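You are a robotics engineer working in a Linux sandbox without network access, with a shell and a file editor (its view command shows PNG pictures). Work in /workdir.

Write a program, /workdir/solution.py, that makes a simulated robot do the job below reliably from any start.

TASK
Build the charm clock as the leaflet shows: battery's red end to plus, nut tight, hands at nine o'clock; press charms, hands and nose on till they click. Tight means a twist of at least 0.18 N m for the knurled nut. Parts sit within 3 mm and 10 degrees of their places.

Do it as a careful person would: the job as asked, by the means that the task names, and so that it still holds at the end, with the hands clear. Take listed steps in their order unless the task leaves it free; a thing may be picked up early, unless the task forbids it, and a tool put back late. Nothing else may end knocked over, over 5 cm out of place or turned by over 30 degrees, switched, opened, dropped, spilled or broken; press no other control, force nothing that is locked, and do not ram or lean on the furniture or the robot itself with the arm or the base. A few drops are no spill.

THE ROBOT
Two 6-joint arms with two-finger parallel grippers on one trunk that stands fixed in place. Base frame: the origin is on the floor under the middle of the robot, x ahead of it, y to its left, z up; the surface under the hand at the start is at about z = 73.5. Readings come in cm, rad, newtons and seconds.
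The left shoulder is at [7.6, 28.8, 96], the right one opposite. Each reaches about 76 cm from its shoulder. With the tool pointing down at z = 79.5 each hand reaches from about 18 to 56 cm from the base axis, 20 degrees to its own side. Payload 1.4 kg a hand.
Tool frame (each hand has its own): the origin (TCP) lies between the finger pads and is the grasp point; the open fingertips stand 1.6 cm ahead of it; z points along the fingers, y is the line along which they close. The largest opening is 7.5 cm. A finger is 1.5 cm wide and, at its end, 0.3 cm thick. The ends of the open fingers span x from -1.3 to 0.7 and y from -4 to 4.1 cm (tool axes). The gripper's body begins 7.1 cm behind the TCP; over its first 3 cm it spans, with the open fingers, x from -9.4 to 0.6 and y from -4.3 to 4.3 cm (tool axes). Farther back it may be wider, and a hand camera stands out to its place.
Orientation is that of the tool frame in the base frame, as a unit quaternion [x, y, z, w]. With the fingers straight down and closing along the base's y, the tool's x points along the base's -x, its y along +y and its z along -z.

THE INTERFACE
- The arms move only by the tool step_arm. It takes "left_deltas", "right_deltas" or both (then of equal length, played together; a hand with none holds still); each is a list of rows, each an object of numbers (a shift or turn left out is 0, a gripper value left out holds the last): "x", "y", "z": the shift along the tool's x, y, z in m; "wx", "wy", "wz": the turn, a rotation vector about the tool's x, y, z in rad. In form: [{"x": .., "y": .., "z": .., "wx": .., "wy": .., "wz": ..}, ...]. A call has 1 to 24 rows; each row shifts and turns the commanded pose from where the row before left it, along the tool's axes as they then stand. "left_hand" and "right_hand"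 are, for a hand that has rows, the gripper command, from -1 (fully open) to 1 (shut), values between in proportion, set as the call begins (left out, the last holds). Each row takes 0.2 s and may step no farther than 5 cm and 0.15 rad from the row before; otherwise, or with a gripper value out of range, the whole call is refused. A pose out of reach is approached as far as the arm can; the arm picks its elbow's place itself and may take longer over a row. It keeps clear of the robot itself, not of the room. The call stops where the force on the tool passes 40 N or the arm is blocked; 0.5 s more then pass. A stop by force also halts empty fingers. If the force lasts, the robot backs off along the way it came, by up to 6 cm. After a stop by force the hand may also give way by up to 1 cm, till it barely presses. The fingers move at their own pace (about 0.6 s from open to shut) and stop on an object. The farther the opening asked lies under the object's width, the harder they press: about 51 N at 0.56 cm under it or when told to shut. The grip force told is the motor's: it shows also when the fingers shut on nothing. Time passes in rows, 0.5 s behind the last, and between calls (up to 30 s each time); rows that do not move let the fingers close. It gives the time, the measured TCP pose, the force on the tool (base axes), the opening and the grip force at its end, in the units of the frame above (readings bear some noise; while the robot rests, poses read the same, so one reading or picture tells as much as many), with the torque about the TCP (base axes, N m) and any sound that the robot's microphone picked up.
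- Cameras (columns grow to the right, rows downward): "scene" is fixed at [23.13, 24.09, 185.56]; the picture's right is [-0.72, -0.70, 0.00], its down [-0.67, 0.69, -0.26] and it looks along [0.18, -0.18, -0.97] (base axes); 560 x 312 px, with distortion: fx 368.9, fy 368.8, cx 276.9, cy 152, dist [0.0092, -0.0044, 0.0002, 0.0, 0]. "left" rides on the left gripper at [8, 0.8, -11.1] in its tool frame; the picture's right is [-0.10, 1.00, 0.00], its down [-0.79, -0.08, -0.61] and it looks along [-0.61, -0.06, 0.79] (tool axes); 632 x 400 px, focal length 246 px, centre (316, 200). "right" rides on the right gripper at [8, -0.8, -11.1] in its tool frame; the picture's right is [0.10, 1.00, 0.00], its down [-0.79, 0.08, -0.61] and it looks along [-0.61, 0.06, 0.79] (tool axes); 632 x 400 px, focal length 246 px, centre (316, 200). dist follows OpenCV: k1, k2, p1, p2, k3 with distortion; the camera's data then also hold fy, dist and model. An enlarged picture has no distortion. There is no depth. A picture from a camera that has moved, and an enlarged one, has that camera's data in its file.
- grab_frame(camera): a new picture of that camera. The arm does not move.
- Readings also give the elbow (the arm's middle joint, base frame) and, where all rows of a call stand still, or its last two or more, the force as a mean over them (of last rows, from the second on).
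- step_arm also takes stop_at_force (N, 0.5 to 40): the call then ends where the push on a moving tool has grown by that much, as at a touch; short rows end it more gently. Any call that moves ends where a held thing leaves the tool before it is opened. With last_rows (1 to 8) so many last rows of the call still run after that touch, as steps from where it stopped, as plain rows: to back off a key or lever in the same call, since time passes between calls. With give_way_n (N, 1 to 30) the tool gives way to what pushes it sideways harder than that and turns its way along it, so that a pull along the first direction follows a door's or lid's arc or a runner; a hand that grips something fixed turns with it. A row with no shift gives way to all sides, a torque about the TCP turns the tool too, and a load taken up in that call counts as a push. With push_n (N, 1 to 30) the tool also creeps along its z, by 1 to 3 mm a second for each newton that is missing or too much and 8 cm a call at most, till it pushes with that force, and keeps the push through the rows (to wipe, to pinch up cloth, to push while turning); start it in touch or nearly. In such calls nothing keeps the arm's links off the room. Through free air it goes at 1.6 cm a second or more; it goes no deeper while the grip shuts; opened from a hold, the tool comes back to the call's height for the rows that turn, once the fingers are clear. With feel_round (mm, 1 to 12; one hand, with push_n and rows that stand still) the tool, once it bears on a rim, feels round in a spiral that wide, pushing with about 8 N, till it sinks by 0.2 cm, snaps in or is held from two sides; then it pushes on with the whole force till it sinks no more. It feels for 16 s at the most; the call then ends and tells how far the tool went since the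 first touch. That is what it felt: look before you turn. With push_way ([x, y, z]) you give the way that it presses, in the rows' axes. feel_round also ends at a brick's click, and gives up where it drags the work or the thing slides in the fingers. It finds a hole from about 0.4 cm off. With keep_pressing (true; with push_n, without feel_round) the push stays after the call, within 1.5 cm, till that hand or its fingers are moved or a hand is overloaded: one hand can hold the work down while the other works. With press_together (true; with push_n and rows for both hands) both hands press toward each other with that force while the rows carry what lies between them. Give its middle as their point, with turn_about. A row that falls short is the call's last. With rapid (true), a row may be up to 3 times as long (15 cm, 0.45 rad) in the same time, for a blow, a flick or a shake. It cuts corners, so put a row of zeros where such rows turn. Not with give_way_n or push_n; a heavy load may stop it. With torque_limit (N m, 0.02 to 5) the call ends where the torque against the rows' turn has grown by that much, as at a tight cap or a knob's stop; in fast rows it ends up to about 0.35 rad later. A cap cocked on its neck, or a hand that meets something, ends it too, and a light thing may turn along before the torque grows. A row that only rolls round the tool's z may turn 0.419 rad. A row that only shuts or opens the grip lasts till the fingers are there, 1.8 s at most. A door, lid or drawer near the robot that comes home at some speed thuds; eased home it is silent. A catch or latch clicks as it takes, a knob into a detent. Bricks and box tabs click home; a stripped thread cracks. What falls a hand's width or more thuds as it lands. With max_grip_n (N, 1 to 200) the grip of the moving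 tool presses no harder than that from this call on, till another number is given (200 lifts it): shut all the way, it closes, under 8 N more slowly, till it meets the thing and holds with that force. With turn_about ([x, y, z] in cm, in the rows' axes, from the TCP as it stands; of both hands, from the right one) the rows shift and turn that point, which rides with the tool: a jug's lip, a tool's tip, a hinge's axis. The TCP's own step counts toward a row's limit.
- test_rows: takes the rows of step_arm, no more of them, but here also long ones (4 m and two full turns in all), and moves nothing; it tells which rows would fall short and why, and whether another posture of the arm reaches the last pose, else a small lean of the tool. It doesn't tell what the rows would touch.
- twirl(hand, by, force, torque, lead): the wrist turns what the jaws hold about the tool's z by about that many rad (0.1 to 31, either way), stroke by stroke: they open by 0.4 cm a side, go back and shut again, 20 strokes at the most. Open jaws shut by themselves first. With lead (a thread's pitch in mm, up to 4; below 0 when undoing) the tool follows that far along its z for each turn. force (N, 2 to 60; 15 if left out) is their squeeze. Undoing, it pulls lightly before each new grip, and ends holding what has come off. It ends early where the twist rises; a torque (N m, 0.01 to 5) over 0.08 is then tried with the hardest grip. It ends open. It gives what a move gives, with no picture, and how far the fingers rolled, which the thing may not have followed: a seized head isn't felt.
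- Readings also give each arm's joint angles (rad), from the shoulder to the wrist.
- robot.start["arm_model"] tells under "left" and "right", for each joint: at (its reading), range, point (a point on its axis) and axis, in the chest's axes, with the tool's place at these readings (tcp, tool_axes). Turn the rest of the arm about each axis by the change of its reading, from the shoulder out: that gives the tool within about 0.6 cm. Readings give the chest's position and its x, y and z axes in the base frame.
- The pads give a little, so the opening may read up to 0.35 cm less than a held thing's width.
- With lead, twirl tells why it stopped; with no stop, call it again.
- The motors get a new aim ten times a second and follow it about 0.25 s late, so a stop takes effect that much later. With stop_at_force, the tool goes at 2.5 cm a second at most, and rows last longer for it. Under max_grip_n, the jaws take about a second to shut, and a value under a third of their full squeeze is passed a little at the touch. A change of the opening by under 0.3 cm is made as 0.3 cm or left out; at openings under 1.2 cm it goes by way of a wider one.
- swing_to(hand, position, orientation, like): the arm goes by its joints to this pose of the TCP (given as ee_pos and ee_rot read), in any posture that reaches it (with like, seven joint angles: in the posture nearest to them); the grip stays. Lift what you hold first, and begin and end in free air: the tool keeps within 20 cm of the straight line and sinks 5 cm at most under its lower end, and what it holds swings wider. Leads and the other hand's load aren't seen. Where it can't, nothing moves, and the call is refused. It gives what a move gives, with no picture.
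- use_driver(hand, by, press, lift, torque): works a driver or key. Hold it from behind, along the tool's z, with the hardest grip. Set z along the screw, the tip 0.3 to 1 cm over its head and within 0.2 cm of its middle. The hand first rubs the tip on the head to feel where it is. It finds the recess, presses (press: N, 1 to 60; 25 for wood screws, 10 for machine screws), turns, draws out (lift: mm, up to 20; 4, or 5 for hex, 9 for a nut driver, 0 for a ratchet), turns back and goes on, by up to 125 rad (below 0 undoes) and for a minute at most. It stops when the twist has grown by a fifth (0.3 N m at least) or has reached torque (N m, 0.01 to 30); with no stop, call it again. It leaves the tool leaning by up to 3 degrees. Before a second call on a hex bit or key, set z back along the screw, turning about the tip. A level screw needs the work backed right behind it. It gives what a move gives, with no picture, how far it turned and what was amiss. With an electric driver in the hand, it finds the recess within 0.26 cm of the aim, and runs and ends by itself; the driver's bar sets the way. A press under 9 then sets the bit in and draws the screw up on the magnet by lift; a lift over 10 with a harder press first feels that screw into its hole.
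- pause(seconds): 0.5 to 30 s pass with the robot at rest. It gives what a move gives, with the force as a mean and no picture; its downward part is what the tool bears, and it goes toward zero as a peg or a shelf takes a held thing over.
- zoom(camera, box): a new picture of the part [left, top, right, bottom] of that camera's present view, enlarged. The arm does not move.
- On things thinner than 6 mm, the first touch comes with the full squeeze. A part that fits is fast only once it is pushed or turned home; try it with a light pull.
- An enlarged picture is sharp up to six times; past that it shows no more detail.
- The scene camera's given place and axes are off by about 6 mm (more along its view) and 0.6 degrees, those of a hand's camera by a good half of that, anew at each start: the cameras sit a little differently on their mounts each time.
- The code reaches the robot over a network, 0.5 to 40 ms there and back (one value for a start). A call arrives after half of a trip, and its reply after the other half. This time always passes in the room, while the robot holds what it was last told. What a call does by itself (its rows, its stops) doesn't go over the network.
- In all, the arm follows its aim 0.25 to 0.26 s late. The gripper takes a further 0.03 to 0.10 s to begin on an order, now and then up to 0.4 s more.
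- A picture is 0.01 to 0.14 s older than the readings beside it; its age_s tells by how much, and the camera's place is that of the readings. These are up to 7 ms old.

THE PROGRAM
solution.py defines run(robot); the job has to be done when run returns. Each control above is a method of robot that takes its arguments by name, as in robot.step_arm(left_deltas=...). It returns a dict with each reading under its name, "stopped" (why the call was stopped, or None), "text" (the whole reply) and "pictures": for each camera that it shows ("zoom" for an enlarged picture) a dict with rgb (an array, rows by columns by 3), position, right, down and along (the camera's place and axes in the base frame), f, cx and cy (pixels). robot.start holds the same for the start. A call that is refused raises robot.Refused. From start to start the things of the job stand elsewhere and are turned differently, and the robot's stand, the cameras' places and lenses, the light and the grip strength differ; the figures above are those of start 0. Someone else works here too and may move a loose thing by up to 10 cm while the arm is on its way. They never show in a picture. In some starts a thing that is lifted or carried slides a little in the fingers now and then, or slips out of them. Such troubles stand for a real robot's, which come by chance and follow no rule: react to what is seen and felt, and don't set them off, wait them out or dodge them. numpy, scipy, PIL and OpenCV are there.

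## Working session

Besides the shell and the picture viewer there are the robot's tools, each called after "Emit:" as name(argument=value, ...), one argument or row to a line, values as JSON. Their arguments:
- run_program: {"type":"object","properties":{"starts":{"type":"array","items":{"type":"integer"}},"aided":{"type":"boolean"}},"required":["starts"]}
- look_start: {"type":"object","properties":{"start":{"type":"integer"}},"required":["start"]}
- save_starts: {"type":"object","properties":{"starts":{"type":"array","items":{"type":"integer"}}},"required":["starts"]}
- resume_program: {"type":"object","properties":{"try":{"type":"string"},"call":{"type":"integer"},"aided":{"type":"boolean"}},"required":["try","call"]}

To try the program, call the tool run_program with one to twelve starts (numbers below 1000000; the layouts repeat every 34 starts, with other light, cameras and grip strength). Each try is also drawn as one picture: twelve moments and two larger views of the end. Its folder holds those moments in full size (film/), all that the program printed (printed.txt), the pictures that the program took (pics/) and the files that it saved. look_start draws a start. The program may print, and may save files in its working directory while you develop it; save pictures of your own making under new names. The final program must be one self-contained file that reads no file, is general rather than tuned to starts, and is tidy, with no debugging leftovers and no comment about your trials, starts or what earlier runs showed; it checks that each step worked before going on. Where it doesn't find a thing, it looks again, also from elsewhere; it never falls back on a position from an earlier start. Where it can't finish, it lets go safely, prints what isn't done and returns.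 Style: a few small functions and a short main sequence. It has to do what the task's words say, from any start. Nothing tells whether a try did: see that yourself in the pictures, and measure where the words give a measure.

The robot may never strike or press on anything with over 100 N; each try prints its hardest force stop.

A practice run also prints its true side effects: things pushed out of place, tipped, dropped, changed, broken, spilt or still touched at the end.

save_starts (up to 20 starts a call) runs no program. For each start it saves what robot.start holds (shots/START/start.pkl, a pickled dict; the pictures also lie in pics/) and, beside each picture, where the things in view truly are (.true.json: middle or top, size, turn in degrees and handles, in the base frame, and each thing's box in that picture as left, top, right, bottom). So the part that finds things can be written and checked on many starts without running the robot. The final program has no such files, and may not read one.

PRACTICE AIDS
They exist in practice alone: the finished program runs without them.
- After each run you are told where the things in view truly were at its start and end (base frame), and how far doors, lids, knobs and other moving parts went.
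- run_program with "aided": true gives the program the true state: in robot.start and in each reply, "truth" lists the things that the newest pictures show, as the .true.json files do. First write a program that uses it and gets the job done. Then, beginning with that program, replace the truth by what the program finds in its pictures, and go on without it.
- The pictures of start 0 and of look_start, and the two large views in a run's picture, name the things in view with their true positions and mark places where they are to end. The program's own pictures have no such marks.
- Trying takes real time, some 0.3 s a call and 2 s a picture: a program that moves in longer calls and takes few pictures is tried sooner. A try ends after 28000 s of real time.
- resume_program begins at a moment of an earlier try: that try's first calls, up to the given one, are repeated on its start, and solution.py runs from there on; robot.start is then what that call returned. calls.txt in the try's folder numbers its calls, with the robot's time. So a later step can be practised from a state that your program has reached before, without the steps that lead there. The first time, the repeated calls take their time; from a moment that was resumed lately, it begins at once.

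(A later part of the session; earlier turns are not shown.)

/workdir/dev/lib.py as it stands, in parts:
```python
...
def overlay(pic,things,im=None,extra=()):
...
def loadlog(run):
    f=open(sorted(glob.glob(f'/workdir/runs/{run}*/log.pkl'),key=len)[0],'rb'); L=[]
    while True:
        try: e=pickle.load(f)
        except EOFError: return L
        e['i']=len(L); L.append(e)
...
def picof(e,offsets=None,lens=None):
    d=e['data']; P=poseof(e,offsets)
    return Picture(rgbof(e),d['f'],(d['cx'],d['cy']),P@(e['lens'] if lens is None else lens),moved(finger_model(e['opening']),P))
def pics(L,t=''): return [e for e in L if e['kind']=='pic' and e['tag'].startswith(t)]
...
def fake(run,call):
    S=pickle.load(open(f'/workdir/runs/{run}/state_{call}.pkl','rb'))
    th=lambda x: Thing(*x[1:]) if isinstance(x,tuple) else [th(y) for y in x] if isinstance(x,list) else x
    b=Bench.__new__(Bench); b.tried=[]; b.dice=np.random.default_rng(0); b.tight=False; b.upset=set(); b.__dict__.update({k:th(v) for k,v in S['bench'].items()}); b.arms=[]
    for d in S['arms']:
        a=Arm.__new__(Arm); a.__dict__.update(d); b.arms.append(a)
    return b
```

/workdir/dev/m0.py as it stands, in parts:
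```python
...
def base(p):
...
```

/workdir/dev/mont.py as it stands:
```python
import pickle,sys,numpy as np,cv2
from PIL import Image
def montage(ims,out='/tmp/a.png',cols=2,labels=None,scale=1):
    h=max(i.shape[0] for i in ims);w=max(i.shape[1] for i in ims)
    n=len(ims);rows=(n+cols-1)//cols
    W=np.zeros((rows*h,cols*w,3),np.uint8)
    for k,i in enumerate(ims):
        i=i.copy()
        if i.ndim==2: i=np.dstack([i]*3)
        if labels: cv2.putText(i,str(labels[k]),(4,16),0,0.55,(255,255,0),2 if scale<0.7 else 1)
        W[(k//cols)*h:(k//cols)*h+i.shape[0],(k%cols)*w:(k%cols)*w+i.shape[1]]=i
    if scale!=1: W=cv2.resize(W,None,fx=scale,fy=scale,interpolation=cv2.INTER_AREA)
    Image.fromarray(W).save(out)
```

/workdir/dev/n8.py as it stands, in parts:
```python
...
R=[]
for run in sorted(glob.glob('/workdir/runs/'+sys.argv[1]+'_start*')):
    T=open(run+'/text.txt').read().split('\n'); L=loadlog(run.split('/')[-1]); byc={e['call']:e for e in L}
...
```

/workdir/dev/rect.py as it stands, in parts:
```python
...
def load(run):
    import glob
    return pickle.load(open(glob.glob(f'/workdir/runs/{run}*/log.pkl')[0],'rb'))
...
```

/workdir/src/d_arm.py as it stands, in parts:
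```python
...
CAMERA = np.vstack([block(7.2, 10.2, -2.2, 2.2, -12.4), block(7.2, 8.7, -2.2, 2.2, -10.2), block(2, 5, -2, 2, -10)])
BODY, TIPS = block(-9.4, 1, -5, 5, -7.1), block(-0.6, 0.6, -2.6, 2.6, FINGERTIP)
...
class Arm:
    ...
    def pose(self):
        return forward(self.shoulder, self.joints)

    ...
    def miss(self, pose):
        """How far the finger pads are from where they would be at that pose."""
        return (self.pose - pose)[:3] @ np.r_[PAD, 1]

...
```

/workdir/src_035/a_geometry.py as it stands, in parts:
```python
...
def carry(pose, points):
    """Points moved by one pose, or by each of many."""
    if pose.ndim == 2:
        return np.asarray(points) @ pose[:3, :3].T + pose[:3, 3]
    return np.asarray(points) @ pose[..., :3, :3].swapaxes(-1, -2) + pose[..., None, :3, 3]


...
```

```bash
cd /workdir/runs; sed -n '/STEP 2 nut/,/STEP 3/p' 036_start16/text.txt | grep -v -E "screw|down |near |torque grew|nut grip|clock 0.[789]" | cut -c1-190 | head -90
```

```text
[161] STEP 2 nut
[161] route nut [63.56 -1.29] 1.9 right [28. 10.] pitch 42.0 width 2.5
[165] hover nut 0.0 0.0 0.0 [0.   0.   0.03] -4.75 z 0.0
[236] on clock nut 0.0 0.0 [7.5  0.   3.66] 0.0
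[239] on clock nut 0.0 0.0 [7.5  0.   3.66] 0.0
[243] on clock nut 0.0 0.0 [7.5  0.   3.66] 0.0
[247] on clock nut 0.0 0.0 [ 7.5  -0.    3.66] 0.0
[250] on clock nut 0.16 0.06 [12.18  4.86  3.87] 1.25
[252] clock 0.58 [-0.04 -0.21  0.01 -0.09  0.01  0.25] z 0.01
[253] on clock nut 0.19 0.12 [12.16 -7.47  3.58] 0.11
[253] TROUBLE no nut is to be seen
[324] on clock nut 0.0 0.0 [7.5  0.   3.66] 0.0
[327] on clock nut 0.0 0.0 [ 7.5  -0.    3.66] 0.0
[331] on clock nut 0.0 0.0 [7.5  0.   3.66] 0.0
[335] on clock nut 0.0 0.0 [ 7.5  -0.    3.66] 0.0
[338] on clock nut 0.15 0.06 [12.18  4.82  3.87] 0.57
[340] clock 0.58 [-0.   -0.14  0.04  0.04 -0.09  0.13] z 0.07
[341] on clock nut 0.18 0.14 [14.13 -2.54  3.69] 1.06
[341] TROUBLE no nut is to be seen
[407] on clock nut 0.0 0.0 [ 7.5  -0.    3.66] 0.0
[410] on clock nut 0.0 0.0 [ 7.5  -0.    3.66] 0.0
[414] on clock nut 0.0 0.0 [7.5  0.   3.66] 0.0
[418] on clock nut 0.0 0.0 [7.5  0.   3.66] 0.0
[420] clock 0.63 [ 0.11  0.15  0.02  0.01 -0.18  0.03] z 0.04
[421] on clock nut 0.16 0.07 [12.17  4.95  3.84] 0.59
[423] clock 0.63 [-0.06 -0.19  0.02 -0.04 -0.02  0.04] z 0.06
[424] on clock nut 0.19 0.14 [14.1  -2.76  3.65] 0.09
[424] TROUBLE no nut is to be seen
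[488] on clock nut 0.0 0.0 [7.5  0.   3.66] 0.0
[491] on clock nut 0.0 0.0 [7.5  0.   3.66] 0.0
[495] on clock nut 0.0 0.0 [7.5  0.   3.66] 0.0
[499] on clock nut 0.0 0.0 [7.5  0.   3.66] 0.0
[502] on clock nut 0.17 0.06 [12.17  4.85  3.85] 1.32
[504] clock 0.63 [-0.06 -0.19  0.05 -0.07  0.03  0.15] z 0.07
[505] on clock nut 0.18 0.14 [14.08 -2.69  3.67] 0.11
[505] TROUBLE no nut is to be seen
[586] on clock nut 0.0 0.0 [7.5  0.   3.66] 0.0
[589] on clock nut 0.0 0.0 [7.5  0.   3.66] 0.0
[593] on clock nut 0.0 0.0 [7.5  0.   3.66] 0.0
[597] on clock nut 0.0 0.0 [7.5  0.   3.66] 0.0
[599] clock 0.68 [ 0.08  0.16  0.01  0.01 -0.1  -0.05] z 0.02
[600] on clock nut 0.16 0.06 [12.15  4.85  3.84] 0.5
[602] clock 0.61 [-0.1  -0.17  0.05 -0.04  0.04  0.12] z 0.07
[603] on clock nut 0.17 0.14 [14.12 -2.95  3.66] 0.45
[603] TROUBLE no nut is to be seen
[632] route nut [59.22  1.01] 18.17 left [48. 28.] pitch 30.0 width 2.5
[636] hover nut 0.02 0.11 0.05 [-1.88  3.37 -0.01] 5.14 z -0.05
[666] route nut [59.18  1.05] 18.17 left [48. 28.] pitch 30.0 width 2.5
[670] hover nut 0.07 0.14 0.25 [ 0.08  0.47 -0.07] 0.41 z -0.04
[752] on clock nut 0.0 0.0 [ 7.5  -0.    3.66] 0.0
[755] on clock nut 0.0 0.0 [7.5  0.   3.66] 0.0
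[759] on clock nut 0.0 0.0 [7.5  0.   3.66] 0.0
[763] on clock nut 0.0 0.0 [7.5  0.   3.66] 0.0
[766] on clock nut 0.19 0.07 [12.18  4.88  3.86] 0.82
[768] clock 0.65 [-0.01 -0.17 -0.04 -0.04 -0.13  0.14] z 0.0
[769] on clock nut 0.17 0.14 [14.09 -2.81  3.64] 0.39
[769] TROUBLE no nut is to be seen
[798] route nut [59.18  1.08] 18.07 left [48. 28.] pitch 30.0 width 2.5
[802] hover nut 0.54 0.23 0.54 [0.06 0.47 0.01] -0.47 z -0.03
[805]    round 0.07 by reading [0.18 0.04 0.17] seen [0.14 0.03 0.13]
[809]    round 0.02 by reading [ 0.18 -0.14 -0.02] seen [ 0.18 -0.13  0.01]
[812] gripped 2.47 2.5 [ 0.25 -0.16  0.19] 46.3
[813] held nut [0.09, 0.1, 0.1, 0.1, 0.03, 0.02, 0.03, 0.13, 0.13, 0.13] [-0.14  0.15 -0.1  -0.01  0.07 -0.08] 2.47
[813]    grasp error [ 0.19 -0.11 -0.03] tips 0.27
[816] route nut [59.25  1.55] 18.9 left [48. 28.] pitch 30.0 width 2.5
[818] hover nut 0.02 0.14 0.36 [-0.04  0.04  0.06] -0.01 z 0.03
[848] route nut [59.27  1.2 ] 19.29 left [48. 28.] pitch 30.0 width 2.5
[852] hover nut 0.5 0.13 0.51 [-0.05  0.4   0.1 ] -11.28 z 0.02
[855]    round 0.02 by reading [-0.18  0.04 -0.14] seen [-0.17  0.07 -0.14]
[859]    round 0.01 by reading [-0.02 -0.1   0.04] seen [-0.02 -0.09  0.03]
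[862] gripped 2.48 2.5 [-0.04 -0.04 -0.21] 47.0
[863] held nut [0.03, 0.02, 0.02, 0.03, 0.03, 0.02, 0.02, 0.03, 0.03, 0.03] [ 0.   -0.02  0.   -0.    0.    0.06] 2.48
[863]    grasp error [ 0.02 -0.01  0.04] tips 0.34
[866] route nut [59.22  1.6 ] 19.65 left [48. 28.] pitch 30.0 width 2.5
[868] hover nut 0.04 0.09 0.45 [-0.06 -0.07  0.04] 0.22 z 0.06
[871]    round 0.01 by reading [-0.17  0.14 -0.15] seen [-0.17  0.14 -0.16]
[875]    round 0.01 by reading [-0.13  0.07 -0.28] seen [-0.11  0.07 -0.24]
[879]    round 0.01 by reading [-0.    0.09 -0.2 ] seen [ 0.02  0.1  -0.18]
[883]    round 0.03 by reading [ 0.07 -0.04  0.01] seen [ 0.04 -0.03 -0.1 ]
[886] gripped 2.36 2.5 [ 0.22 -0.09  0.28] 46.2
[887] held nut [0.01, 0.09, 0.09, 0.09, 0.08, 0.08, 0.09, 0.04, 0.04, 0.03] [-0.02 -0.09  0.01  0.01  0.   -0.03] 2.36
[887]    grasp error [ 0.07 -0.04  0.01] tips 0.31
[890] route nut [59.16  1.53] 19.76 left [48. 28.] pitch 30.0 width 2.5
[892] hover nut 0.59 0.14 0.59 [ 0.38 -0.21 -0.01] -13.46 z 0.05
[895]    round 0.03 by reading [ 0.19 -0.01  0.29] seen [0.17 0.01 0.21]
[899]    round 0.0 by reading [-0.09  0.   -0.15] seen [-0.08  0.   -0.15]
[902] gripped 2.38 2.5 [-0.31  0.14 -0.26] 47.2
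[903] held nut [0.02, 0.02, 0.03, 0.03, 0.0, 0.0, 0.0, 0.02, 0.02, 0.02] [-0.02  0.01 -0.01 -0.   -0.01 -0.01] 2.38
[903]    grasp error [-0.07  0.04 -0.15] tips 0.15
[906] route nut [59.54  1.32] 16.54 right [28. 10.] pitch 51.0 width 2.5
```

```bash
cd /workdir/dev; cat show2.py; python show2.py 036_start16 3 0.7 165,636,802,805,813,852; sed -n '/STEP 2 nut/,/STEP 3/p' ../runs/036_start16/text.txt | grep -v -E "screw|down |near |torque grew|nut grip|clock 0.[789]" | cut -c1-190 | sed -n '90,115p'
```

```text
from lib import *
# show2.py run cols scale call,call,...
run,cols,scale=sys.argv[1],int(sys.argv[2]),float(sys.argv[3]); calls=list(map(int,sys.argv[4].split(',')))
P={e['call']:e for e in pics(loadlog(run))}; ims=[]
for c in calls:
    if c not in P: print('no',c); continue
    e=P[c]; im=cv2.resize(rgbof(e),(int(632*scale),int(400*scale)),interpolation=cv2.INTER_AREA); cv2.putText(im,f"{c} {e['tag']}",(3,12),0,0.45,(255,255,0)); ims.append(im)
while len(ims)%cols: ims.append(ims[0]*0)
cv2.imwrite('/tmp/a.png',np.vstack([np.hstack(ims[i:i+cols]) for i in range(0,len(ims),cols)])[...,::-1])
[906] route nut [59.54  1.32] 16.54 right [28. 10.] pitch 51.0 width 2.5
[911] hover nut 0.72 0.53 0.72 [ 0.22 -0.1  -0.12] -10.66 z -0.07
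[914]    round 0.85 by reading [-0.51 -0.02 -0.14] seen [-0.68 -0.09 -0.12]
[918]    round 0.72 by reading [-0.5  -0.02  0.21] seen [-0.4  -0.02  0.24]
[922]    round 0.73 by reading [-0.84 -0.03  0.22] seen [-0.61 -0.01  0.21]
[926]    round 0.78 by reading [-0.43 -0.19 -0.07] seen [-0.68 -0.26 -0.08]
[930]    round 0.75 by reading [-0.03 -0.01  0.42] seen [ 0.04 -0.03  0.28]
[934]    round 0.74 by reading [0.27 0.07 1.  ] seen [0.25 0.03 1.11]
[935] route nut [59.81  1.4 ] 15.02 right [28. 10.] pitch 48.0 width 2.5
[937] hover nut 0.69 0.51 0.05 [-0.83 -0.12 -0.06] -19.9 z -0.12
[940]    round 0.81 by reading [0.29 0.15 0.33] seen [0.41 0.2  0.38]
[944]    round 0.83 by reading [0.04 0.17 0.3 ] seen [0.13 0.1  0.27]
[948]    round 0.84 by reading [0.24 0.07 0.49] seen [0.14 0.18 0.52]
[952]    round 0.76 by reading [-0.11 -0.01 -0.16] seen [-0.06 -0.07 -0.15]
[955] gripped 2.48 2.5 [-0.26  0.14 -0.05] 46.2
[956] held nut [0.82] [-0.04 -0.08 -0.01  0.03 -0.29 -0.8 ] 2.48
[956]    grasp error [ 0.    0.   -0.14] tips 0.15
[959] held nut [0.8] [ 0.05  0.08 -0.01  0.05  0.08 -0.86] 2.48
[960] put [-0.02 -0.09 -0.18] [1.2, -0.7, 0.8]
[963] route nut [27.98  9.91] 0.02 left final pitch 0.0 width 2.5
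[968] hover nut 0.79 0.44 0.79 [ 0.03  0.09 -0.02] -14.85 z -0.02
[971]    round 0.63 by reading [-0.02  0.   -0.  ] seen [-0.02  0.01  0.03]
[974] gripped 2.41 2.5 [0.04 0.2  0.02] 45.5
[975] held nut [0.68] [-0.05 -0.18 -0.01 -0.26 -0.01 -1.06] 2.41
[975]    grasp error [0.04 0.18 0.04] tips 0.34
[979] held nut [0.61] [-0.02 -0.03 -0.05  0.03 -0.04 -0.36] 2.41
```

View /tmp/a.png

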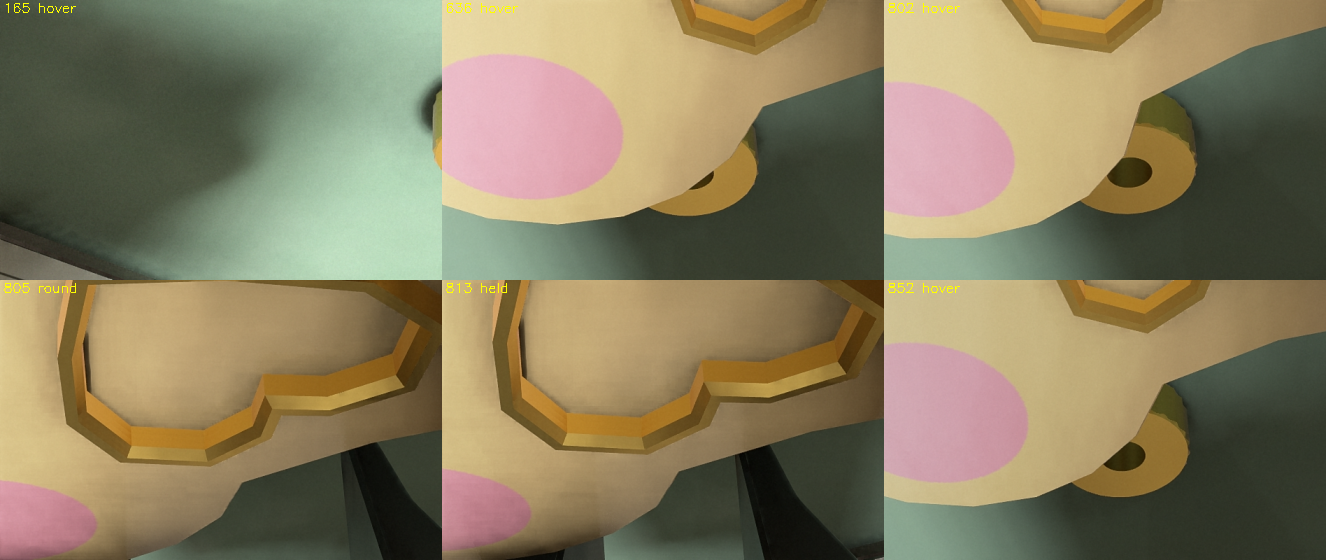

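```bash
cd /workdir/runs; sed -n '/STEP 15/,/STEP 16/p' 036_start11/text.txt | grep -v -E "screw|down |near |torque grew|nut grip|clock 0.[789]" | cut -c1-170 | head -64; echo; sed -n '/LOOSE/,/STEP 0/p' 036_start17/text.txt | cut -c1-200 | head -24
```

```text
[930] STEP 15 hour hand
[930] route hour hand [ 65.4  -21.19] 3.86 right [40. 20.] pitch 42.0 width 1.48
[934] hover hour hand 0.76 0.56 0.74 [-0.05 -0.11 -0.06] -0.33 z -0.05
[937]    round 0.71 by reading [-0.09  0.16 -0.18] seen [ 0.02  0.16 -0.07]
[940] gripped 0.0 1.48 [ 0.16  0.14 -0.01] 28.0
[943] route hour hand [ 65.23 -21.3 ] 3.85 right [34. 16.] pitch 36.0 width 1.48
[945] hover hour hand 0.77 0.52 0.05 [0.9  0.61 0.13] 12.16 z -0.04
[945] route hour hand [ 66.47 -20.57] 3.88 right [40. 20.] pitch 42.0 width 1.48
[947] hover hour hand 0.81 0.54 0.83 [-0.01  0.01 -0.04] -0.03 z -0.09
[950]    round 0.81 by reading [ 0.05 -0.04  0.12] seen [0.13 0.01 0.2 ]
[954]    round 0.75 by reading [-0.15  0.05 -0.19] seen [-0.09  0.08 -0.22]
[958]    round 0.7 by reading [ 0.1  -0.17  0.67] seen [ 0.17 -0.21  0.64]
[962]    round 0.71 by reading [ 0.01  0.11 -0.14] seen [ 0.1   0.11 -0.14]
[965] gripped 0.0 1.48 [-0.06  0.03 -0.31] 32.9
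[968] route hour hand [ 66.19 -20.59] 3.88 right [40. 20.] pitch 42.0 width 1.48
[970] hover hour hand 0.83 0.56 0.03 [1.08 0.25 0.03] 11.63 z -0.08
[970] route hour hand [ 67.56 -20.16] 4.09 right [40. 20.] pitch 48.0 width 1.48
[972] hover hour hand 0.88 0.53 0.9 [ 0.04  0.06 -0.04] 0.28 z -0.12
[975]    round 0.7 by reading [-0.04 -0.05 -0.04] seen [ 0.08 -0.11  0.03]
[978] gripped 0.0 1.48 [ 0.08 -0.12  0.1 ] 32.3
[981] route hour hand [ 67.48 -20.04] 4.34 right [40. 20.] pitch 48.0 width 1.48
[983] hover hour hand 0.65 0.47 0.05 [ 1.37 -0.03  0.24] -22.32 z 0.05
[983] route hour hand [ 68.26 -20.38] 4.22 right [40. 20.] pitch 51.0 width 1.48
[985] hover hour hand 0.6 0.51 0.38 [ 0.14 -0.54  0.05] -0.18 z 0.1
[988]    round 0.67 by reading [-0.08 -0.11 -0.28] seen [ 0.   -0.11  0.02]
[991] gripped 0.0 1.48 [ 0.   -0.12  0.02] 32.9
[994] route hour hand [ 68.31 -20.92] 4.48 right [40. 20.] pitch 51.0 width 1.48
[996] hover hour hand 0.64 0.46 0.61 [ 0.09 -0.14  0.28] 1.04 z 0.09
[999]    round 0.69 by reading [ 0.35 -0.04  0.51] seen [ 0.39 -0.05  0.74]
[1000] route hour hand [ 68.39 -21.04] 4.48 right [40. 20.] pitch 51.0 width 1.48
[1002] hover hour hand 0.66 0.47 0.68 [0.01 0.33 0.17] -0.19 z 0.02
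[1005]    round 0.63 by reading [-0.02 -0.01 -0.14] seen [-0.05 -0.09  0.09]
[1008] gripped 0.0 1.48 [ 0.02 -0.12  0.16] 33.6
[1011] route hour hand [ 68.43 -20.63] 4.73 right [40. 20.] pitch 51.0 width 1.48
[1013] hover hour hand 0.65 0.49 0.65 [ 0.11 -0.26  0.28] 0.28 z 0.07
[1016]    round 0.7 by reading [ 0.14 -0.    0.04] seen [ 0.15 -0.03  0.29]
[1020]    round 0.67 by reading [-0.16 -0.04 -0.17] seen [-0.26 -0.01 -0.13]
[1023] gripped 0.0 1.48 [-0.1   0.07  0.03] 32.7
[1026] route hour hand [ 68.63 -20.89] 4.86 right [48. 20.] pitch 54.0 width 1.48
[1028] hover hour hand 0.62 0.46 0.64 [ 0.36 -0.27  0.28] -2.12 z 0.06
[1031]    round 0.51 by reading [ 0.14 -0.06  0.22] seen [ 0.11 -0.08  0.48]
[1035]    round 0.59 by reading [-0.27  0.07 -0.31] seen [-0.32  0.04 -0.25]
[1039]    round 0.58 by reading [ 0.17 -0.06  0.34] seen [ 0.14 -0.08  0.31]
[1043]    round 0.47 by reading [-0.19  0.17 -0.19] seen [-0.15  0.2  -0.17]
[1047]    round 0.51 by reading [-0.15  0.03 -0.14] seen [-0.09  0.08 -0.13]
[1050] gripped 0.0 1.48 [-0.13  0.1  -0.18] 32.3
[1053] route hour hand [ 68.95 -21.2 ] 4.95 right [48. 20.] pitch 54.0 width 1.48
[1055] hover hour hand 0.84 0.5 0.15 [0.26 0.73 0.2 ] 8.97 z -0.08
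[1058]    round 0.59 by reading [-0.13 -0.11 -0.21] seen [-0.16 -0.19 -0.05]
[1061] gripped 0.0 1.48 [-0.15 -0.13 -0.05] 32.7
[1064] route hour hand [ 69.49 -20.28] 4.98 right [40. 20.] pitch 51.0 width 1.48
[1066] hover hour hand 0.85 0.54 0.4 [ 0.64 -0.55  0.07] 8.79 z -0.16
[1069]    round 0.61 by reading [ 0.15 -0.07  0.35] seen [0.15 0.08 0.4 ]
[1073]    round 0.55 by reading [-0.19  0.05 -0.24] seen [-0.19 -0.   -0.24]
[1077]    round 0.59 by reading [ 0.17 -0.03  0.07] seen [ 0.16 -0.02  0.06]
[1080] gripped 0.0 1.48 [ 0.22 -0.01  0.12] 32.9
[1083] route hour hand [ 70.35 -20.77] 5.04 right [48. 20.] pitch 54.0 width 1.48
[1085] hover hour hand 0.76 0.51 0.08 [0.68 0.46 0.09] 11.07 z -0.12
[1085] TROUBLE the hour hand could not be taken up
[1090] route hour hand [ 71.26 -20.07] 4.18 right [48. 20.] pitch 54.0 width 1.48
[1093] hover hour hand 0.78 0.49 0.77 [ 0.23 -0.19  0.04] -0.29 z -0.07
[1096]    round 0.31 by reading [-0.04 -0.01  0.23] seen [-0.06 -0.16  0.33]
[1100]    round 0.3 by reading [ 0.04  0.07 -0.31] seen [ 0.03 -0.06 -0.18]
[1104]    round 0.43 by reading [0.06 0.1  0.27] seen [ 0.03 -0.12  0.39]

[83] LOOSE ['battery', 'blue bear', 'dial', 'green bear', 'heart', 'heart', 'heart', 'heart', 'hour hand', 'minute hand', 'nose', 'nut', 'red bear', 'star', 'star', 'star', 'star', 'yellow bear']
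[83] route nut [65.6   4.01] 2.17 left [36. -2.] pitch 42.0 width 2.5
[87] hover nut 0.84 0.57 0.84 [ 0.15 -0.18 -0.1 ] 6.3 z -0.11
[90]    round 0.82 by reading [-0.13 -0.07  0.02] seen [-0.06 -0.08  0.04]
[93] gripped 2.37 2.5 [-0.02 -0.1   0.09] 55.5
[94] held nut [0.93] [-0.01  0.01  0.01  0.    0.01 -0.4 ] 2.37
[94]    grasp error [ 0.02 -0.02  0.03] tips 0.33
[97] held nut [0.88] [-0.01  0.02 -0.01 -0.02 -0.19  0.74] 2.37
[98] put [-0.02  0.11 -0.24] [-0.4, -0.6, 0.4]
[101] route nose [70.19  3.68] 4.0 left [36. 12.] pitch 54.0 width 1.74
[103] hover nose 0.82 0.41 0.82 [ 0.63 -0.18 -0.01] -4.84 z -0.06
[104]    >> stopped in row 6 (left hand): the force on the tool passed its limit at 40 N (the readings are from after the stop); the commanded pose is now the measured one
[104] TROUBLE the left arm met something
[108] clock 0.87 [0.01 0.01 0.01 0.07 0.05 0.18] z 0.01
[108] route nose [70.81  3.5 ] 3.3 left [36. 12.] pitch 54.0 width 1.74
[110] hover nose 0.35 0.41 0.69 [-0.22 -0.07 -0.08] 0.05 z -0.14
[113]    round 0.5 by reading [ 0.23 -0.01  0.58] seen [ 0.18 -0.07  0.55]
[117]    round 0.43 by reading [-0.2   0.09 -0.19] seen [-0.12  0.09 -0.13]
[120] gripped 1.64 1.74 [-0.17  0.06 -0.1 ] 54.1
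[121] held nose [0.53, 0.57, 0.56, 0.56, 0.15, 0.16, 0.18, 0.05, 0.06, 0.06] [ 0.13 -0.15  0.01  0.1   0.05  0.18] 1.64
[121]    grasp error [-0.23  0.26 -0.14] tips 0.21
[124] held nose [0.9] [ 0.1  -0.07 -0.01  0.31 -0.01 -0.01] 1.64
[125] put [-0.02  0.07 -0.25] [0.0, 0.2, 0.8]
[128] SNAP near
```

```bash
cd /workdir/dev; cat > r8.py <<'EOF'
from lib import *
# r8.py run cols scale calls : pictures with finger overlay
run,cols,scale=sys.argv[1],int(sys.argv[2]),float(sys.argv[3]); calls=list(map(int,sys.argv[4].split(',')))
P={e['call']:e for e in pics(loadlog(run))}; ims=[]
for c in calls:
    if c not in P: print('no',c); continue
    e=P[c]; pic=picof(e); im=overlay(pic,[pic.fingers]); im=cv2.resize(im,(int(632*scale),int(400*scale)),interpolation=cv2.INTER_AREA); cv2.putText(im,f"{c} {e['tag']}",(3,12),0,0.45,(255,255,0)); ims.append(im)
while len(ims)%cols: ims.append(ims[0]*0)
cv2.imwrite('/tmp/a.png',np.vstack([np.hstack(ims[i:i+cols]) for i in range(0,len(ims),cols)])[...,::-1])
EOF
python r8.py 036_start11 3 0.7 937,945,962,975,988,1005; sed -n '/TROUBLE the hour hand could/,/STEP 17/p' ../runs/036_start11/text.txt | grep -v -E "screw|near |torque grew|nut grip|clock 0.[789]" | cut -c1-170 | grep -E "gripped|route|MISS|held|put" | head -50; grep -h "gripped 0.0" ../runs/03[126]*/text.txt -B8 | grep -E "route|gripped 0.0" | awk '/route/{r=$0} /gripped/{print r}' | grep -v "hour hand \[ \(6[5-9]\|7\).* -2[01]" | cut -c1-120 | head -20
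```

```text
[1090] route hour hand [ 71.26 -20.07] 4.18 right [48. 20.] pitch 54.0 width 1.48
[1111] gripped 1.31 1.48 [ 0.25 -0.21  0.14] 52.5
[1112] held hour hand [0.55, 0.56, 0.24, 0.49, 0.12, 0.03, 0.2, 0.46, 0.16, 0.05] [-0.01 -0.02  0.01 -0.21  0.17  2.01] 1.31
[1115] held hour hand [0.8] [-0.01  0.01 -0.   -0.01 -0.09 -0.07] 1.31
[1116] put [ 0.08 -0.11  0.  ] [-0.3, -0.7, 2.0]
[1119] route hour hand [48.08 19.89] 0.42 left final pitch 18.0 width 1.48
[1137] gripped 1.37 1.48 [-0.06  0.    0.05] 57.1
[1138] held hour hand [0.98] [-0.    0.23  0.01  0.49 -0.13  0.28] 1.37
[1143] held hour hand [0.86] [ 0.01  0.09  0.07 -0.03 -0.12  0.23] 1.37
[1150]    MISS hour hand left aim [0. 0.] miss [ 0.45 -0.27  0.31] tips 0.15
[1158] route minute hand [ 69.49 -31.38] 3.11 right [ 28. -14.] pitch 51.0 width 1.48
[1168] gripped 0.0 1.48 [ 0.01 -0.04  0.04] 30.7
[1171] route minute hand [ 69.17 -31.17] 3.06 right [ 28. -14.] pitch 51.0 width 1.48
[1173] route minute hand [ 70.42 -31.82] 4.23 right [ 28. -14.] pitch 51.0 width 1.48
[1181] gripped 0.0 1.48 [-0.09 -0.03  0.03] 4.0
[1184] route minute hand [ 69.96 -31.86] 4.18 right [ 28. -14.] pitch 48.0 width 1.48
[1190] route minute hand [ 69.99 -31.94] 4.39 right [ 32. -20.] pitch 51.0 width 1.48
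[1222] gripped 0.0 1.48 [-0.17 -0.01 -0.1 ] 10.9
[1225] route minute hand [ 70.56 -32.22] 4.49 right [ 28. -14.] pitch 51.0 width 1.48
[1233] gripped 0.0 1.48 [ 0.52 -0.2   0.6 ] 3.1
[1236] route minute hand [ 71.   -31.36] 4.5 right [ 32. -20.] pitch 54.0 width 1.48
[1244] gripped 1.31 1.48 [0.4  0.06 0.38] 57.3
[1245] held minute hand [0.71] [-0.26  0.   -0.32  0.53 -0.21  0.24] 1.31
[1248] held minute hand [0.6] [ 0.06 -0.   -0.02  0.03  0.17  0.15] 1.31
[1249] put [-0.21  0.16 -0.31] [-0.1, -1.0, 0.4]
[1252] route minute hand [ 31.79 -19.84] 0.48 right final pitch 18.0 width 1.48
[1261] gripped 1.37 1.48 [ 0.08 -0.26 -0.06] 57.3
[1262] held minute hand [0.87] [ 0.02  0.05 -0.   -0.67  0.01  2.67] 1.37
[1266] held minute hand [0.88] [-0.01 -0.    0.01  0.01  0.09 -0.03] 1.37
[1271]    MISS minute hand right aim [0. 0.] miss [ 1.46  0.21 17.04] tips 0.21
[1276] held minute hand [0.87] [ 0.    0.01 -0.01 -0.13 -0.03  0.12] 1.37
[1281]    MISS minute hand right aim [-0.73 -0.1 ] miss [ 0.96 -0.77 17.11] tips 0.21
[1286] held minute hand [0.88] [-0.   -0.01  0.01  0.03  0.08  0.01] 1.37
[1292]    MISS minute hand right aim [-1.21  0.28] miss [ 0.7   3.37 17.06] tips 0.2
[1297] held minute hand [0.87] [ 0.   -0.    0.   -0.05  0.03  0.1 ] 1.37
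[1302]    MISS minute hand right aim [-1.56 -0.72] miss [-0.33 -1.03 17.13] tips 0.2
[1307] held minute hand [0.89] [ 0.    0.   -0.    0.07  0.01  0.09] 1.37
[1313]    MISS minute hand right aim [-1.4  -0.21] miss [-1.99  0.49  2.37] tips 0.2
[760] route star [ 63.47 -17.1 ] 0.82 right final pitch 24.0 width 2.85
[787] route star [ 35.88 -19.76] 0.82 left final pitch 24.0 width 2.85
[652] route heart [ 45.24 -12.83] 1.82 left final pitch 24.0 width 2.4
[1050] route minute hand [ 66.59 -28.39] 2.4 right [ 28. -12.] pitch 42.0 width 1.48
[1202] route star [ 34.65 -20.81] 1.35 left final pitch 30.0 width 2.85
[1296] route star [ 63.02 -31.94] 0.82 right final pitch 24.0 width 2.85
[1120] route star [52.85 -5.03] 1.18 right [44.  2.] pitch 18.0 width 2.85
[514] route green bear [65.54 -6.17] 2.69 right [32.  4.] pitch 51.0 width 3.17
[963] route hour hand [65.24 -5.24] 4.94 right [44. 20.] pitch 51.0 width 1.48
[866] route star [ 36.51 -33.66] 0.82 right final pitch 24.0 width 2.85
[84] route battery [57.71 14.28] 1.39 left final pitch 18.0 width 1.38
[929] route minute hand [ 64.68 -17.29] 2.52 right [32. -4.] pitch -30.0 width 1.48
[82] route nose [64.83  1.56] 2.27 right [42. 24.] pitch 48.0 width 1.74
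[770] route star [ 44.87 -10.99] 0.82 left final pitch 24.0 width 2.85
[1158] route minute hand [ 69.49 -31.38] 3.11 right [ 28. -14.] pitch 51.0 width 1.48
[1173] route minute hand [ 70.42 -31.82] 4.23 right [ 28. -14.] pitch 51.0 width 1.48
[1173] route minute hand [ 70.42 -31.82] 4.23 right [ 28. -14.] pitch 51.0 width 1.48
[1225] route minute hand [ 70.56 -32.22] 4.49 right [ 28. -14.] pitch 51.0 width 1.48
[180] route nut [63.89 -2.29] 2.17 right [34. 12.] pitch 48.0 width 2.5
[666] route heart [61.35 -0.7 ] 1.78 right [44. -2.] pitch 36.0 width 2.4
```

View /tmp/a.png

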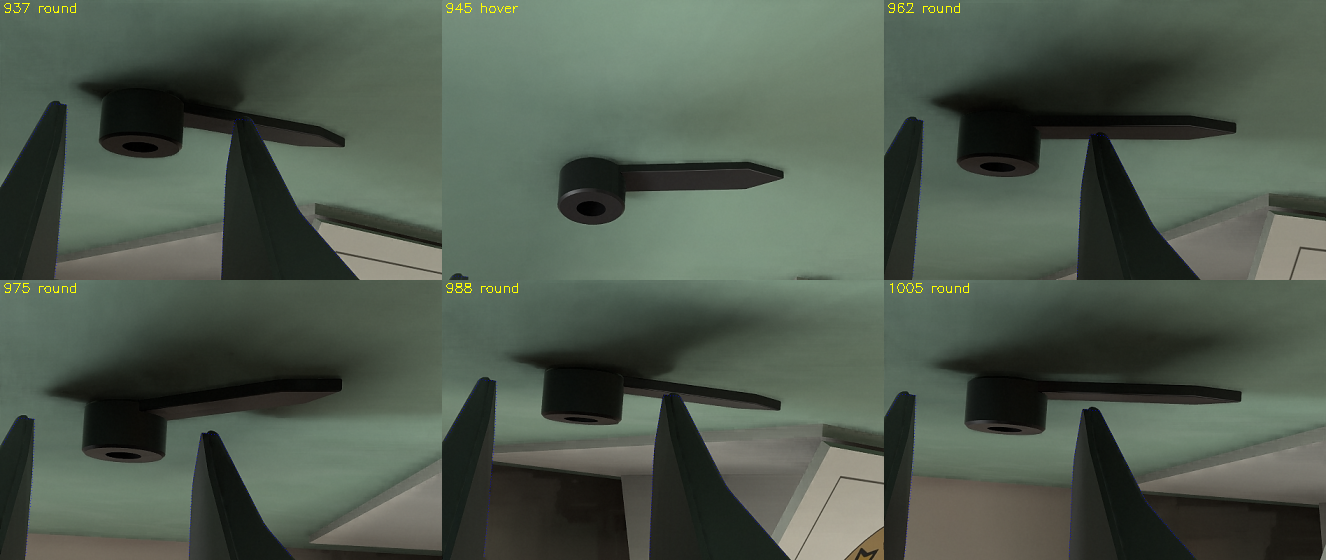

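```bash
cd /workdir/dev; python - <<'EOF'
from lib import *
L=loadlog('036_start17'); b=fake('036_start17',83)
print(b.base.pose[:3,3])
for e in L:
    if 102<=e['call']<=113 and e['kind']=='step':
        r=e['reply']; s=e['side']; H=carry(e['pose'],np.vstack([CAMERA[:8],BODY])); i=H[:,2].argsort()[:3]
        print(e['call'],e['pose'][:3,3],r[s+'_contact_force'],r[s+'_wrist_torque'],np.degrees(e['reading']).round(),'low',H[i].round(1).tolist(),'r',norm(H[i,:2]-b.base.pose[:2,3],axis=1))
print([ (t.name,t.pose[:2,3].round(1)) for t in b.loose if t.pose[0,3]>52])
EOF
grep -n "^104\|^ *104" ../runs/036_start17/calls.txt | cut -c1-200; ls ../runs/036_start17/film | head -20; python show2.py 036_start17 2 0.8 103,110
```

```text
[51.13  5.07 73.5 ]
102 [69.36  4.61 79.43] [-3.8, 2.1, 0.4] [0.01, 0.01, 0.01] [-16.  77.  35.  17. -33. -27.] low [[59.8, 14.2, 78.5], [63.4, 16.8, 78.5], [58.3, 16.4, 78.6]] r [12.61 16.95 13.37]
104 [70.04  4.24 77.76] [0.6, 0.2, 1.5] [0.05, 0.0, 0.04] [-16.  86.  21.  22. -36. -30.] low [[61.1, 14.4, 76.4], [59.7, 16.7, 76.4], [64.9, 16.7, 76.5]] r [13.68 14.43 18.02]
105 [68.67  4.71 75.29] [-9.3, 2.0, 1.7] [0.01, -0.03, 0.01] [-16.  85.  28.  20. -36. -30.] low [[63.4, 17.2, 74.5], [59.7, 14.9, 74.6], [62.0, 19.5, 74.7]] r [17.27 13.02 18.05]
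106 [67.41  5.09 85.94] [2.6, -0.3, -0.2] [0.01, 0.05, -0.03] [-16.  70.  33.  30. -36. -30.] low [[62.1, 17.6, 85.2], [58.4, 15.3, 85.4], [60.7, 19.8, 85.4]] r [16.68 12.52 17.62]
107 [48.09  7.04 88.71] [0.4, -0.2, 0.4] [-0.04, -0.01, -0.02] [-29.  50.  53.  65.  -2.  -2.] low [[43.8, 3.6, 95.5], [48.6, 12.3, 95.6], [52.8, -1.4, 97.1]] r [7.47 7.69 6.67]
109 [69.79  3.4  79.51] [-3.8, 1.2, 0.8] [0.03, -0.02, 0.01] [-19.  74.  42.   9. -24. -18.] low [[58.8, 11.3, 78.4], [61.9, 14.4, 78.5], [56.9, 13.1, 78.5]] r [ 9.81 14.2   9.89]
111 [69.77  4.15 75.6 ] [-1.8, 0.8, 0.5] [-0.04, -0.03, -0.01] [-18.  78.  42.   5. -24. -19.] low [[58.7, 12.0, 74.7], [61.8, 15.1, 74.7], [56.8, 13.8, 74.8]] r [10.24 14.64 10.45]
112 [70.09  4.15 75.62] [-1.2, 0.2, 0.4] [-0.01, -0.01, 0.04] [-18.  79.  41.   5. -24. -19.] low [[59.1, 12.0, 74.6], [62.2, 15.2, 74.6], [57.2, 13.9, 74.6]] r [10.57 14.96 10.73]
[('star', array([ 56.1, -17. ])), ('nut', array([65.6,  4. ])), ('battery', array([66.7, 15. ])), ('green bear', array([65.6, -5.8])), ('hour hand', array([ 67.4, -13.2])), ('nose', array([70.2,  3.7])), ('minute hand', array([ 65.5, -26.1])), ('star', array([ 56.2, -30.7])), ('heart', array([60.3, -8.9]))]
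104:104 234.0 s step_arm
1040:1040 1874.8 s step_arm
1041:1041 1878.7 s step_arm
1042:1042 1878.7 s zoom
1043:1043 1881.2 s step_arm
1044:1044 1883.1 s step_arm
1045:1045 1883.1 s zoom
1046:1046 1885.3 s step_arm
1047:1047 1887.2 s step_arm
1048:1048 1889.1 s step_arm
1049:1049 1889.1 s zoom
00_0s.png
01_56s.png
02_112s.png
03_260s.png
04_399s.png
05_624s.png
06_863s.png
07_1064s.png
08_1316s.png
09_1798s.png
10_2215s.png
11_2594s.png
```

```bash
cd /workdir/dev; sed -i "s#glob.glob('/workdir/runs/'+sys.argv\[1\]+'_start\*')#sum([glob.glob('/workdir/runs/'+p+'_start*') for p in sys.argv[1:]],[])#" n8.py; python n8.py 032 036; python - <<'EOF'
import pickle,numpy as np
np.set_printoptions(precision=2,suppress=True,linewidth=170)
R=pickle.load(open('/tmp/miss.pkl','rb'))
for ks in (('battery',),('bear',),('heart',),('star',),('hour',),('minute',),('nose',)):
    S=[r for r in R if any(k in r['name'] for k in ks) and r['ok']]
    A=np.array([[r['along'],r['z']*r['slope'],r['slope']] for r in S]); print(ks,len(S),np.corrcoef(A[:,0],A[:,1])[0,1],np.polyfit(A[:,1],A[:,0],1),A[:,2].mean())
for k in ('hour','minute','nose'):
    print(k,[(r['run'][2:].replace('_start','/'),int(r['ok']),round(r['along'],1),round(r['across'],1),round(r['z'],1)) for r in R if k in r['name'] and sum(not x['ok'] for x in R if x['run']==r['run'] and x['name']==r['name'])>0])
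EOF
```

```text
battery True 24 mean [0.57 0.25 3.87 0.21] sd [0.78 0.55 1.56 0.11] pressed 23
dial True 23 mean [ 0.12  0.25 -0.95  0.9 ] sd [0.92 0.51 0.48 0.11] pressed 0
dial False 30 mean [-1.61  0.66 50.9   0.95] sd [ 2.06  2.6  10.01  0.14] pressed 0
nut True 41 mean [-0.01 -0.11  4.56  0.34] sd [0.75 0.33 2.11 0.11] pressed 18
nut False 10 mean [-0.86 -0.37 15.34  0.21] sd [1.17 1.98 7.14 0.11] pressed 0
bear True 86 mean [-0.14 -0.07  1.05  0.61] sd [0.48 0.32 0.44 0.1 ] pressed 86
bear False 43 mean [ 0.72 -0.01  2.71  0.55] sd [2.32 1.38 1.34 0.11] pressed 5
heart True 84 mean [ 0.47 -0.03  1.97  0.58] sd [0.61 0.41 0.56 0.1 ] pressed 84
heart False 56 mean [-0.01  0.25  3.83  0.6 ] sd [2.18 2.07 1.46 0.13] pressed 10
star True 81 mean [ 0.13 -0.04  1.4   0.64] sd [0.5  0.36 0.5  0.12] pressed 81
star False 35 mean [-0.31  1.42  3.34  0.62] sd [1.85 2.46 0.81 0.12] pressed 4
hour True 20 mean [-0.49 -0.09  0.4   0.24] sd [0.92 0.3  0.43 0.11] pressed 20
hour False 5 mean [-2.34 -0.01 21.55  0.33] sd [1.23 1.4  7.24 0.08] pressed 0
minute True 19 mean [-0.53 -0.01  0.92  0.28] sd [0.79 0.34 1.   0.1 ] pressed 18
minute False 9 mean [-0.74 -0.25 13.65  0.21] sd [1.2  1.28 3.22 0.11] pressed 0
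nose True 19 mean [-0.05 -0.1   0.31  0.18] sd [0.73 0.4  0.56 0.07] pressed 12
nose False 9 mean [-0.03 -0.79  5.81  0.23] sd [2.3  2.72 0.68 0.05] pressed 3
('battery',) 24 0.41931876018589476 [ 0.24 -0.09] 0.840632740055943
('bear',) 90 0.24525706948076098 [ 0.24 -0.39] 0.9409711651688584
('heart',) 88 0.07326469966566175 [0.07 0.29] 1.0749263495806376
('star',) 85 0.16724411217843 [ 0.13 -0.11] 0.9186496745235111
('hour',) 21 0.6249363757684491 [ 0.98 -0.9 ] 1.1415176289541247
('minute',) 20 0.33709832970447473 [ 0.24 -0.66] 1.042791337956866
('nose',) 20 0.43023877923858805 [ 0.39 -0.3 ] 1.1610545933184389
hour [('2/14', 0, np.float64(-2.3), np.float64(0.4), np.float64(26.3)), ('2/14', 0, np.float64(-2.8), np.float64(-0.9), np.float64(9.9)), ('2/14', 1, np.float64(-1.1), np.float64(-0.0), np.float64(0.4)), ('2/15', 0, np.float64(-0.6), np.float64(-0.0), np.float64(21.6)), ('2/15', 1, np.float64(-3.2), np.float64(-0.2), np.float64(-0.4)), ('2/18', 0, np.float64(-2.8), np.float64(-3.3), np.float64(22.9)), ('2/18', 1, np.float64(-0.6), np.float64(-0.2), np.float64(-0.4)), ('2/4', 0, np.float64(0.2), np.float64(0.5), np.float64(8.5)), ('2/4', 1, np.float64(0.3), np.float64(-0.1), np.float64(1.0))]
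minute [('2/15', 0, np.float64(1.1), np.float64(-1.0), np.float64(13.6)), ('2/15', 0, np.float64(1.8), np.float64(0.9), np.float64(13.1)), ('2/15', 0, np.float64(-2.2), np.float64(0.1), np.float64(11.2)), ('2/15', 1, np.float64(-1.3), np.float64(0.2), np.float64(-0.8)), ('2/6', 0, np.float64(-1.1), np.float64(-0.5), np.float64(8.7)), ('2/6', 1, np.float64(-1.5), np.float64(0.5), np.float64(3.5)), ('6/11', 0, np.float64(-1.5), np.float64(-0.3), np.float64(17.0)), ('6/11', 0, np.float64(-1.0), np.float64(0.7), np.float64(17.1)), ('6/11', 0, np.float64(-0.6), np.float64(-3.4), np.float64(17.1)), ('6/11', 0, np.float64(0.3), np.float64(1.0), np.float64(17.1)), ('6/11', 1, np.float64(2.0), np.float64(-0.4), np.float64(2.4)), ('6/17', 0, np.float64(-0.7), np.float64(-0.5), np.float64(9.8)), ('6/17', 1, np.float64(-0.2), np.float64(-0.1), np.float64(1.8))]
nose [('2/18', 0, np.float64(5.0), np.float64(5.3), np.float64(4.2)), ('2/18', 0, np.float64(1.9), np.float64(-1.2), np.float64(4.7)), ('2/18', 1, np.float64(0.2), np.float64(0.5), np.float64(0.0)), ('2/19', 0, np.float64(1.4), np.float64(4.4), np.float64(5.8)), ('2/19', 1, np.float64(-0.0), np.float64(0.4), np.float64(0.2)), ('2/8', 0, np.float64(-2.2), np.float64(0.6), np.float64(4.8)), ('2/8', 1, np.float64(-0.1), np.float64(-0.5), np.float64(0.5)), ('6/11', 0, np.float64(-3.0), np.float64(-3.4), np.float64(5.4)), ('6/11', 1, np.float64(0.4), np.float64(-0.2), np.float64(-0.3)), ('6/16', 0, np.float64(-3.8), np.float64(-0.5), np.float64(5.4)), ('6/16', 1, np.float64(0.1), np.float64(0.5), np.float64(0.9)), ('6/17', 0, np.float64(-0.3), np.float64(-0.8), np.float64(5.9)), ('6/17', 0, np.float64(-0.0), np.float64(-0.5), np.float64(6.0)), ('6/17', 0, np.float64(2.1), np.float64(-1.9), np.float64(6.0)), ('6/17', 0, np.float64(-0.7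), np.float64(-1.1), np.float64(6.2)), ('6/17', 1, np.float64(1.1), np.float64(-0.1), np.float64(0.5))]
```

```bash
cd /workdir/dev; python show2.py 036_start9 3 0.7 266,268,273,279,310,346
```

```text
(no output)
```

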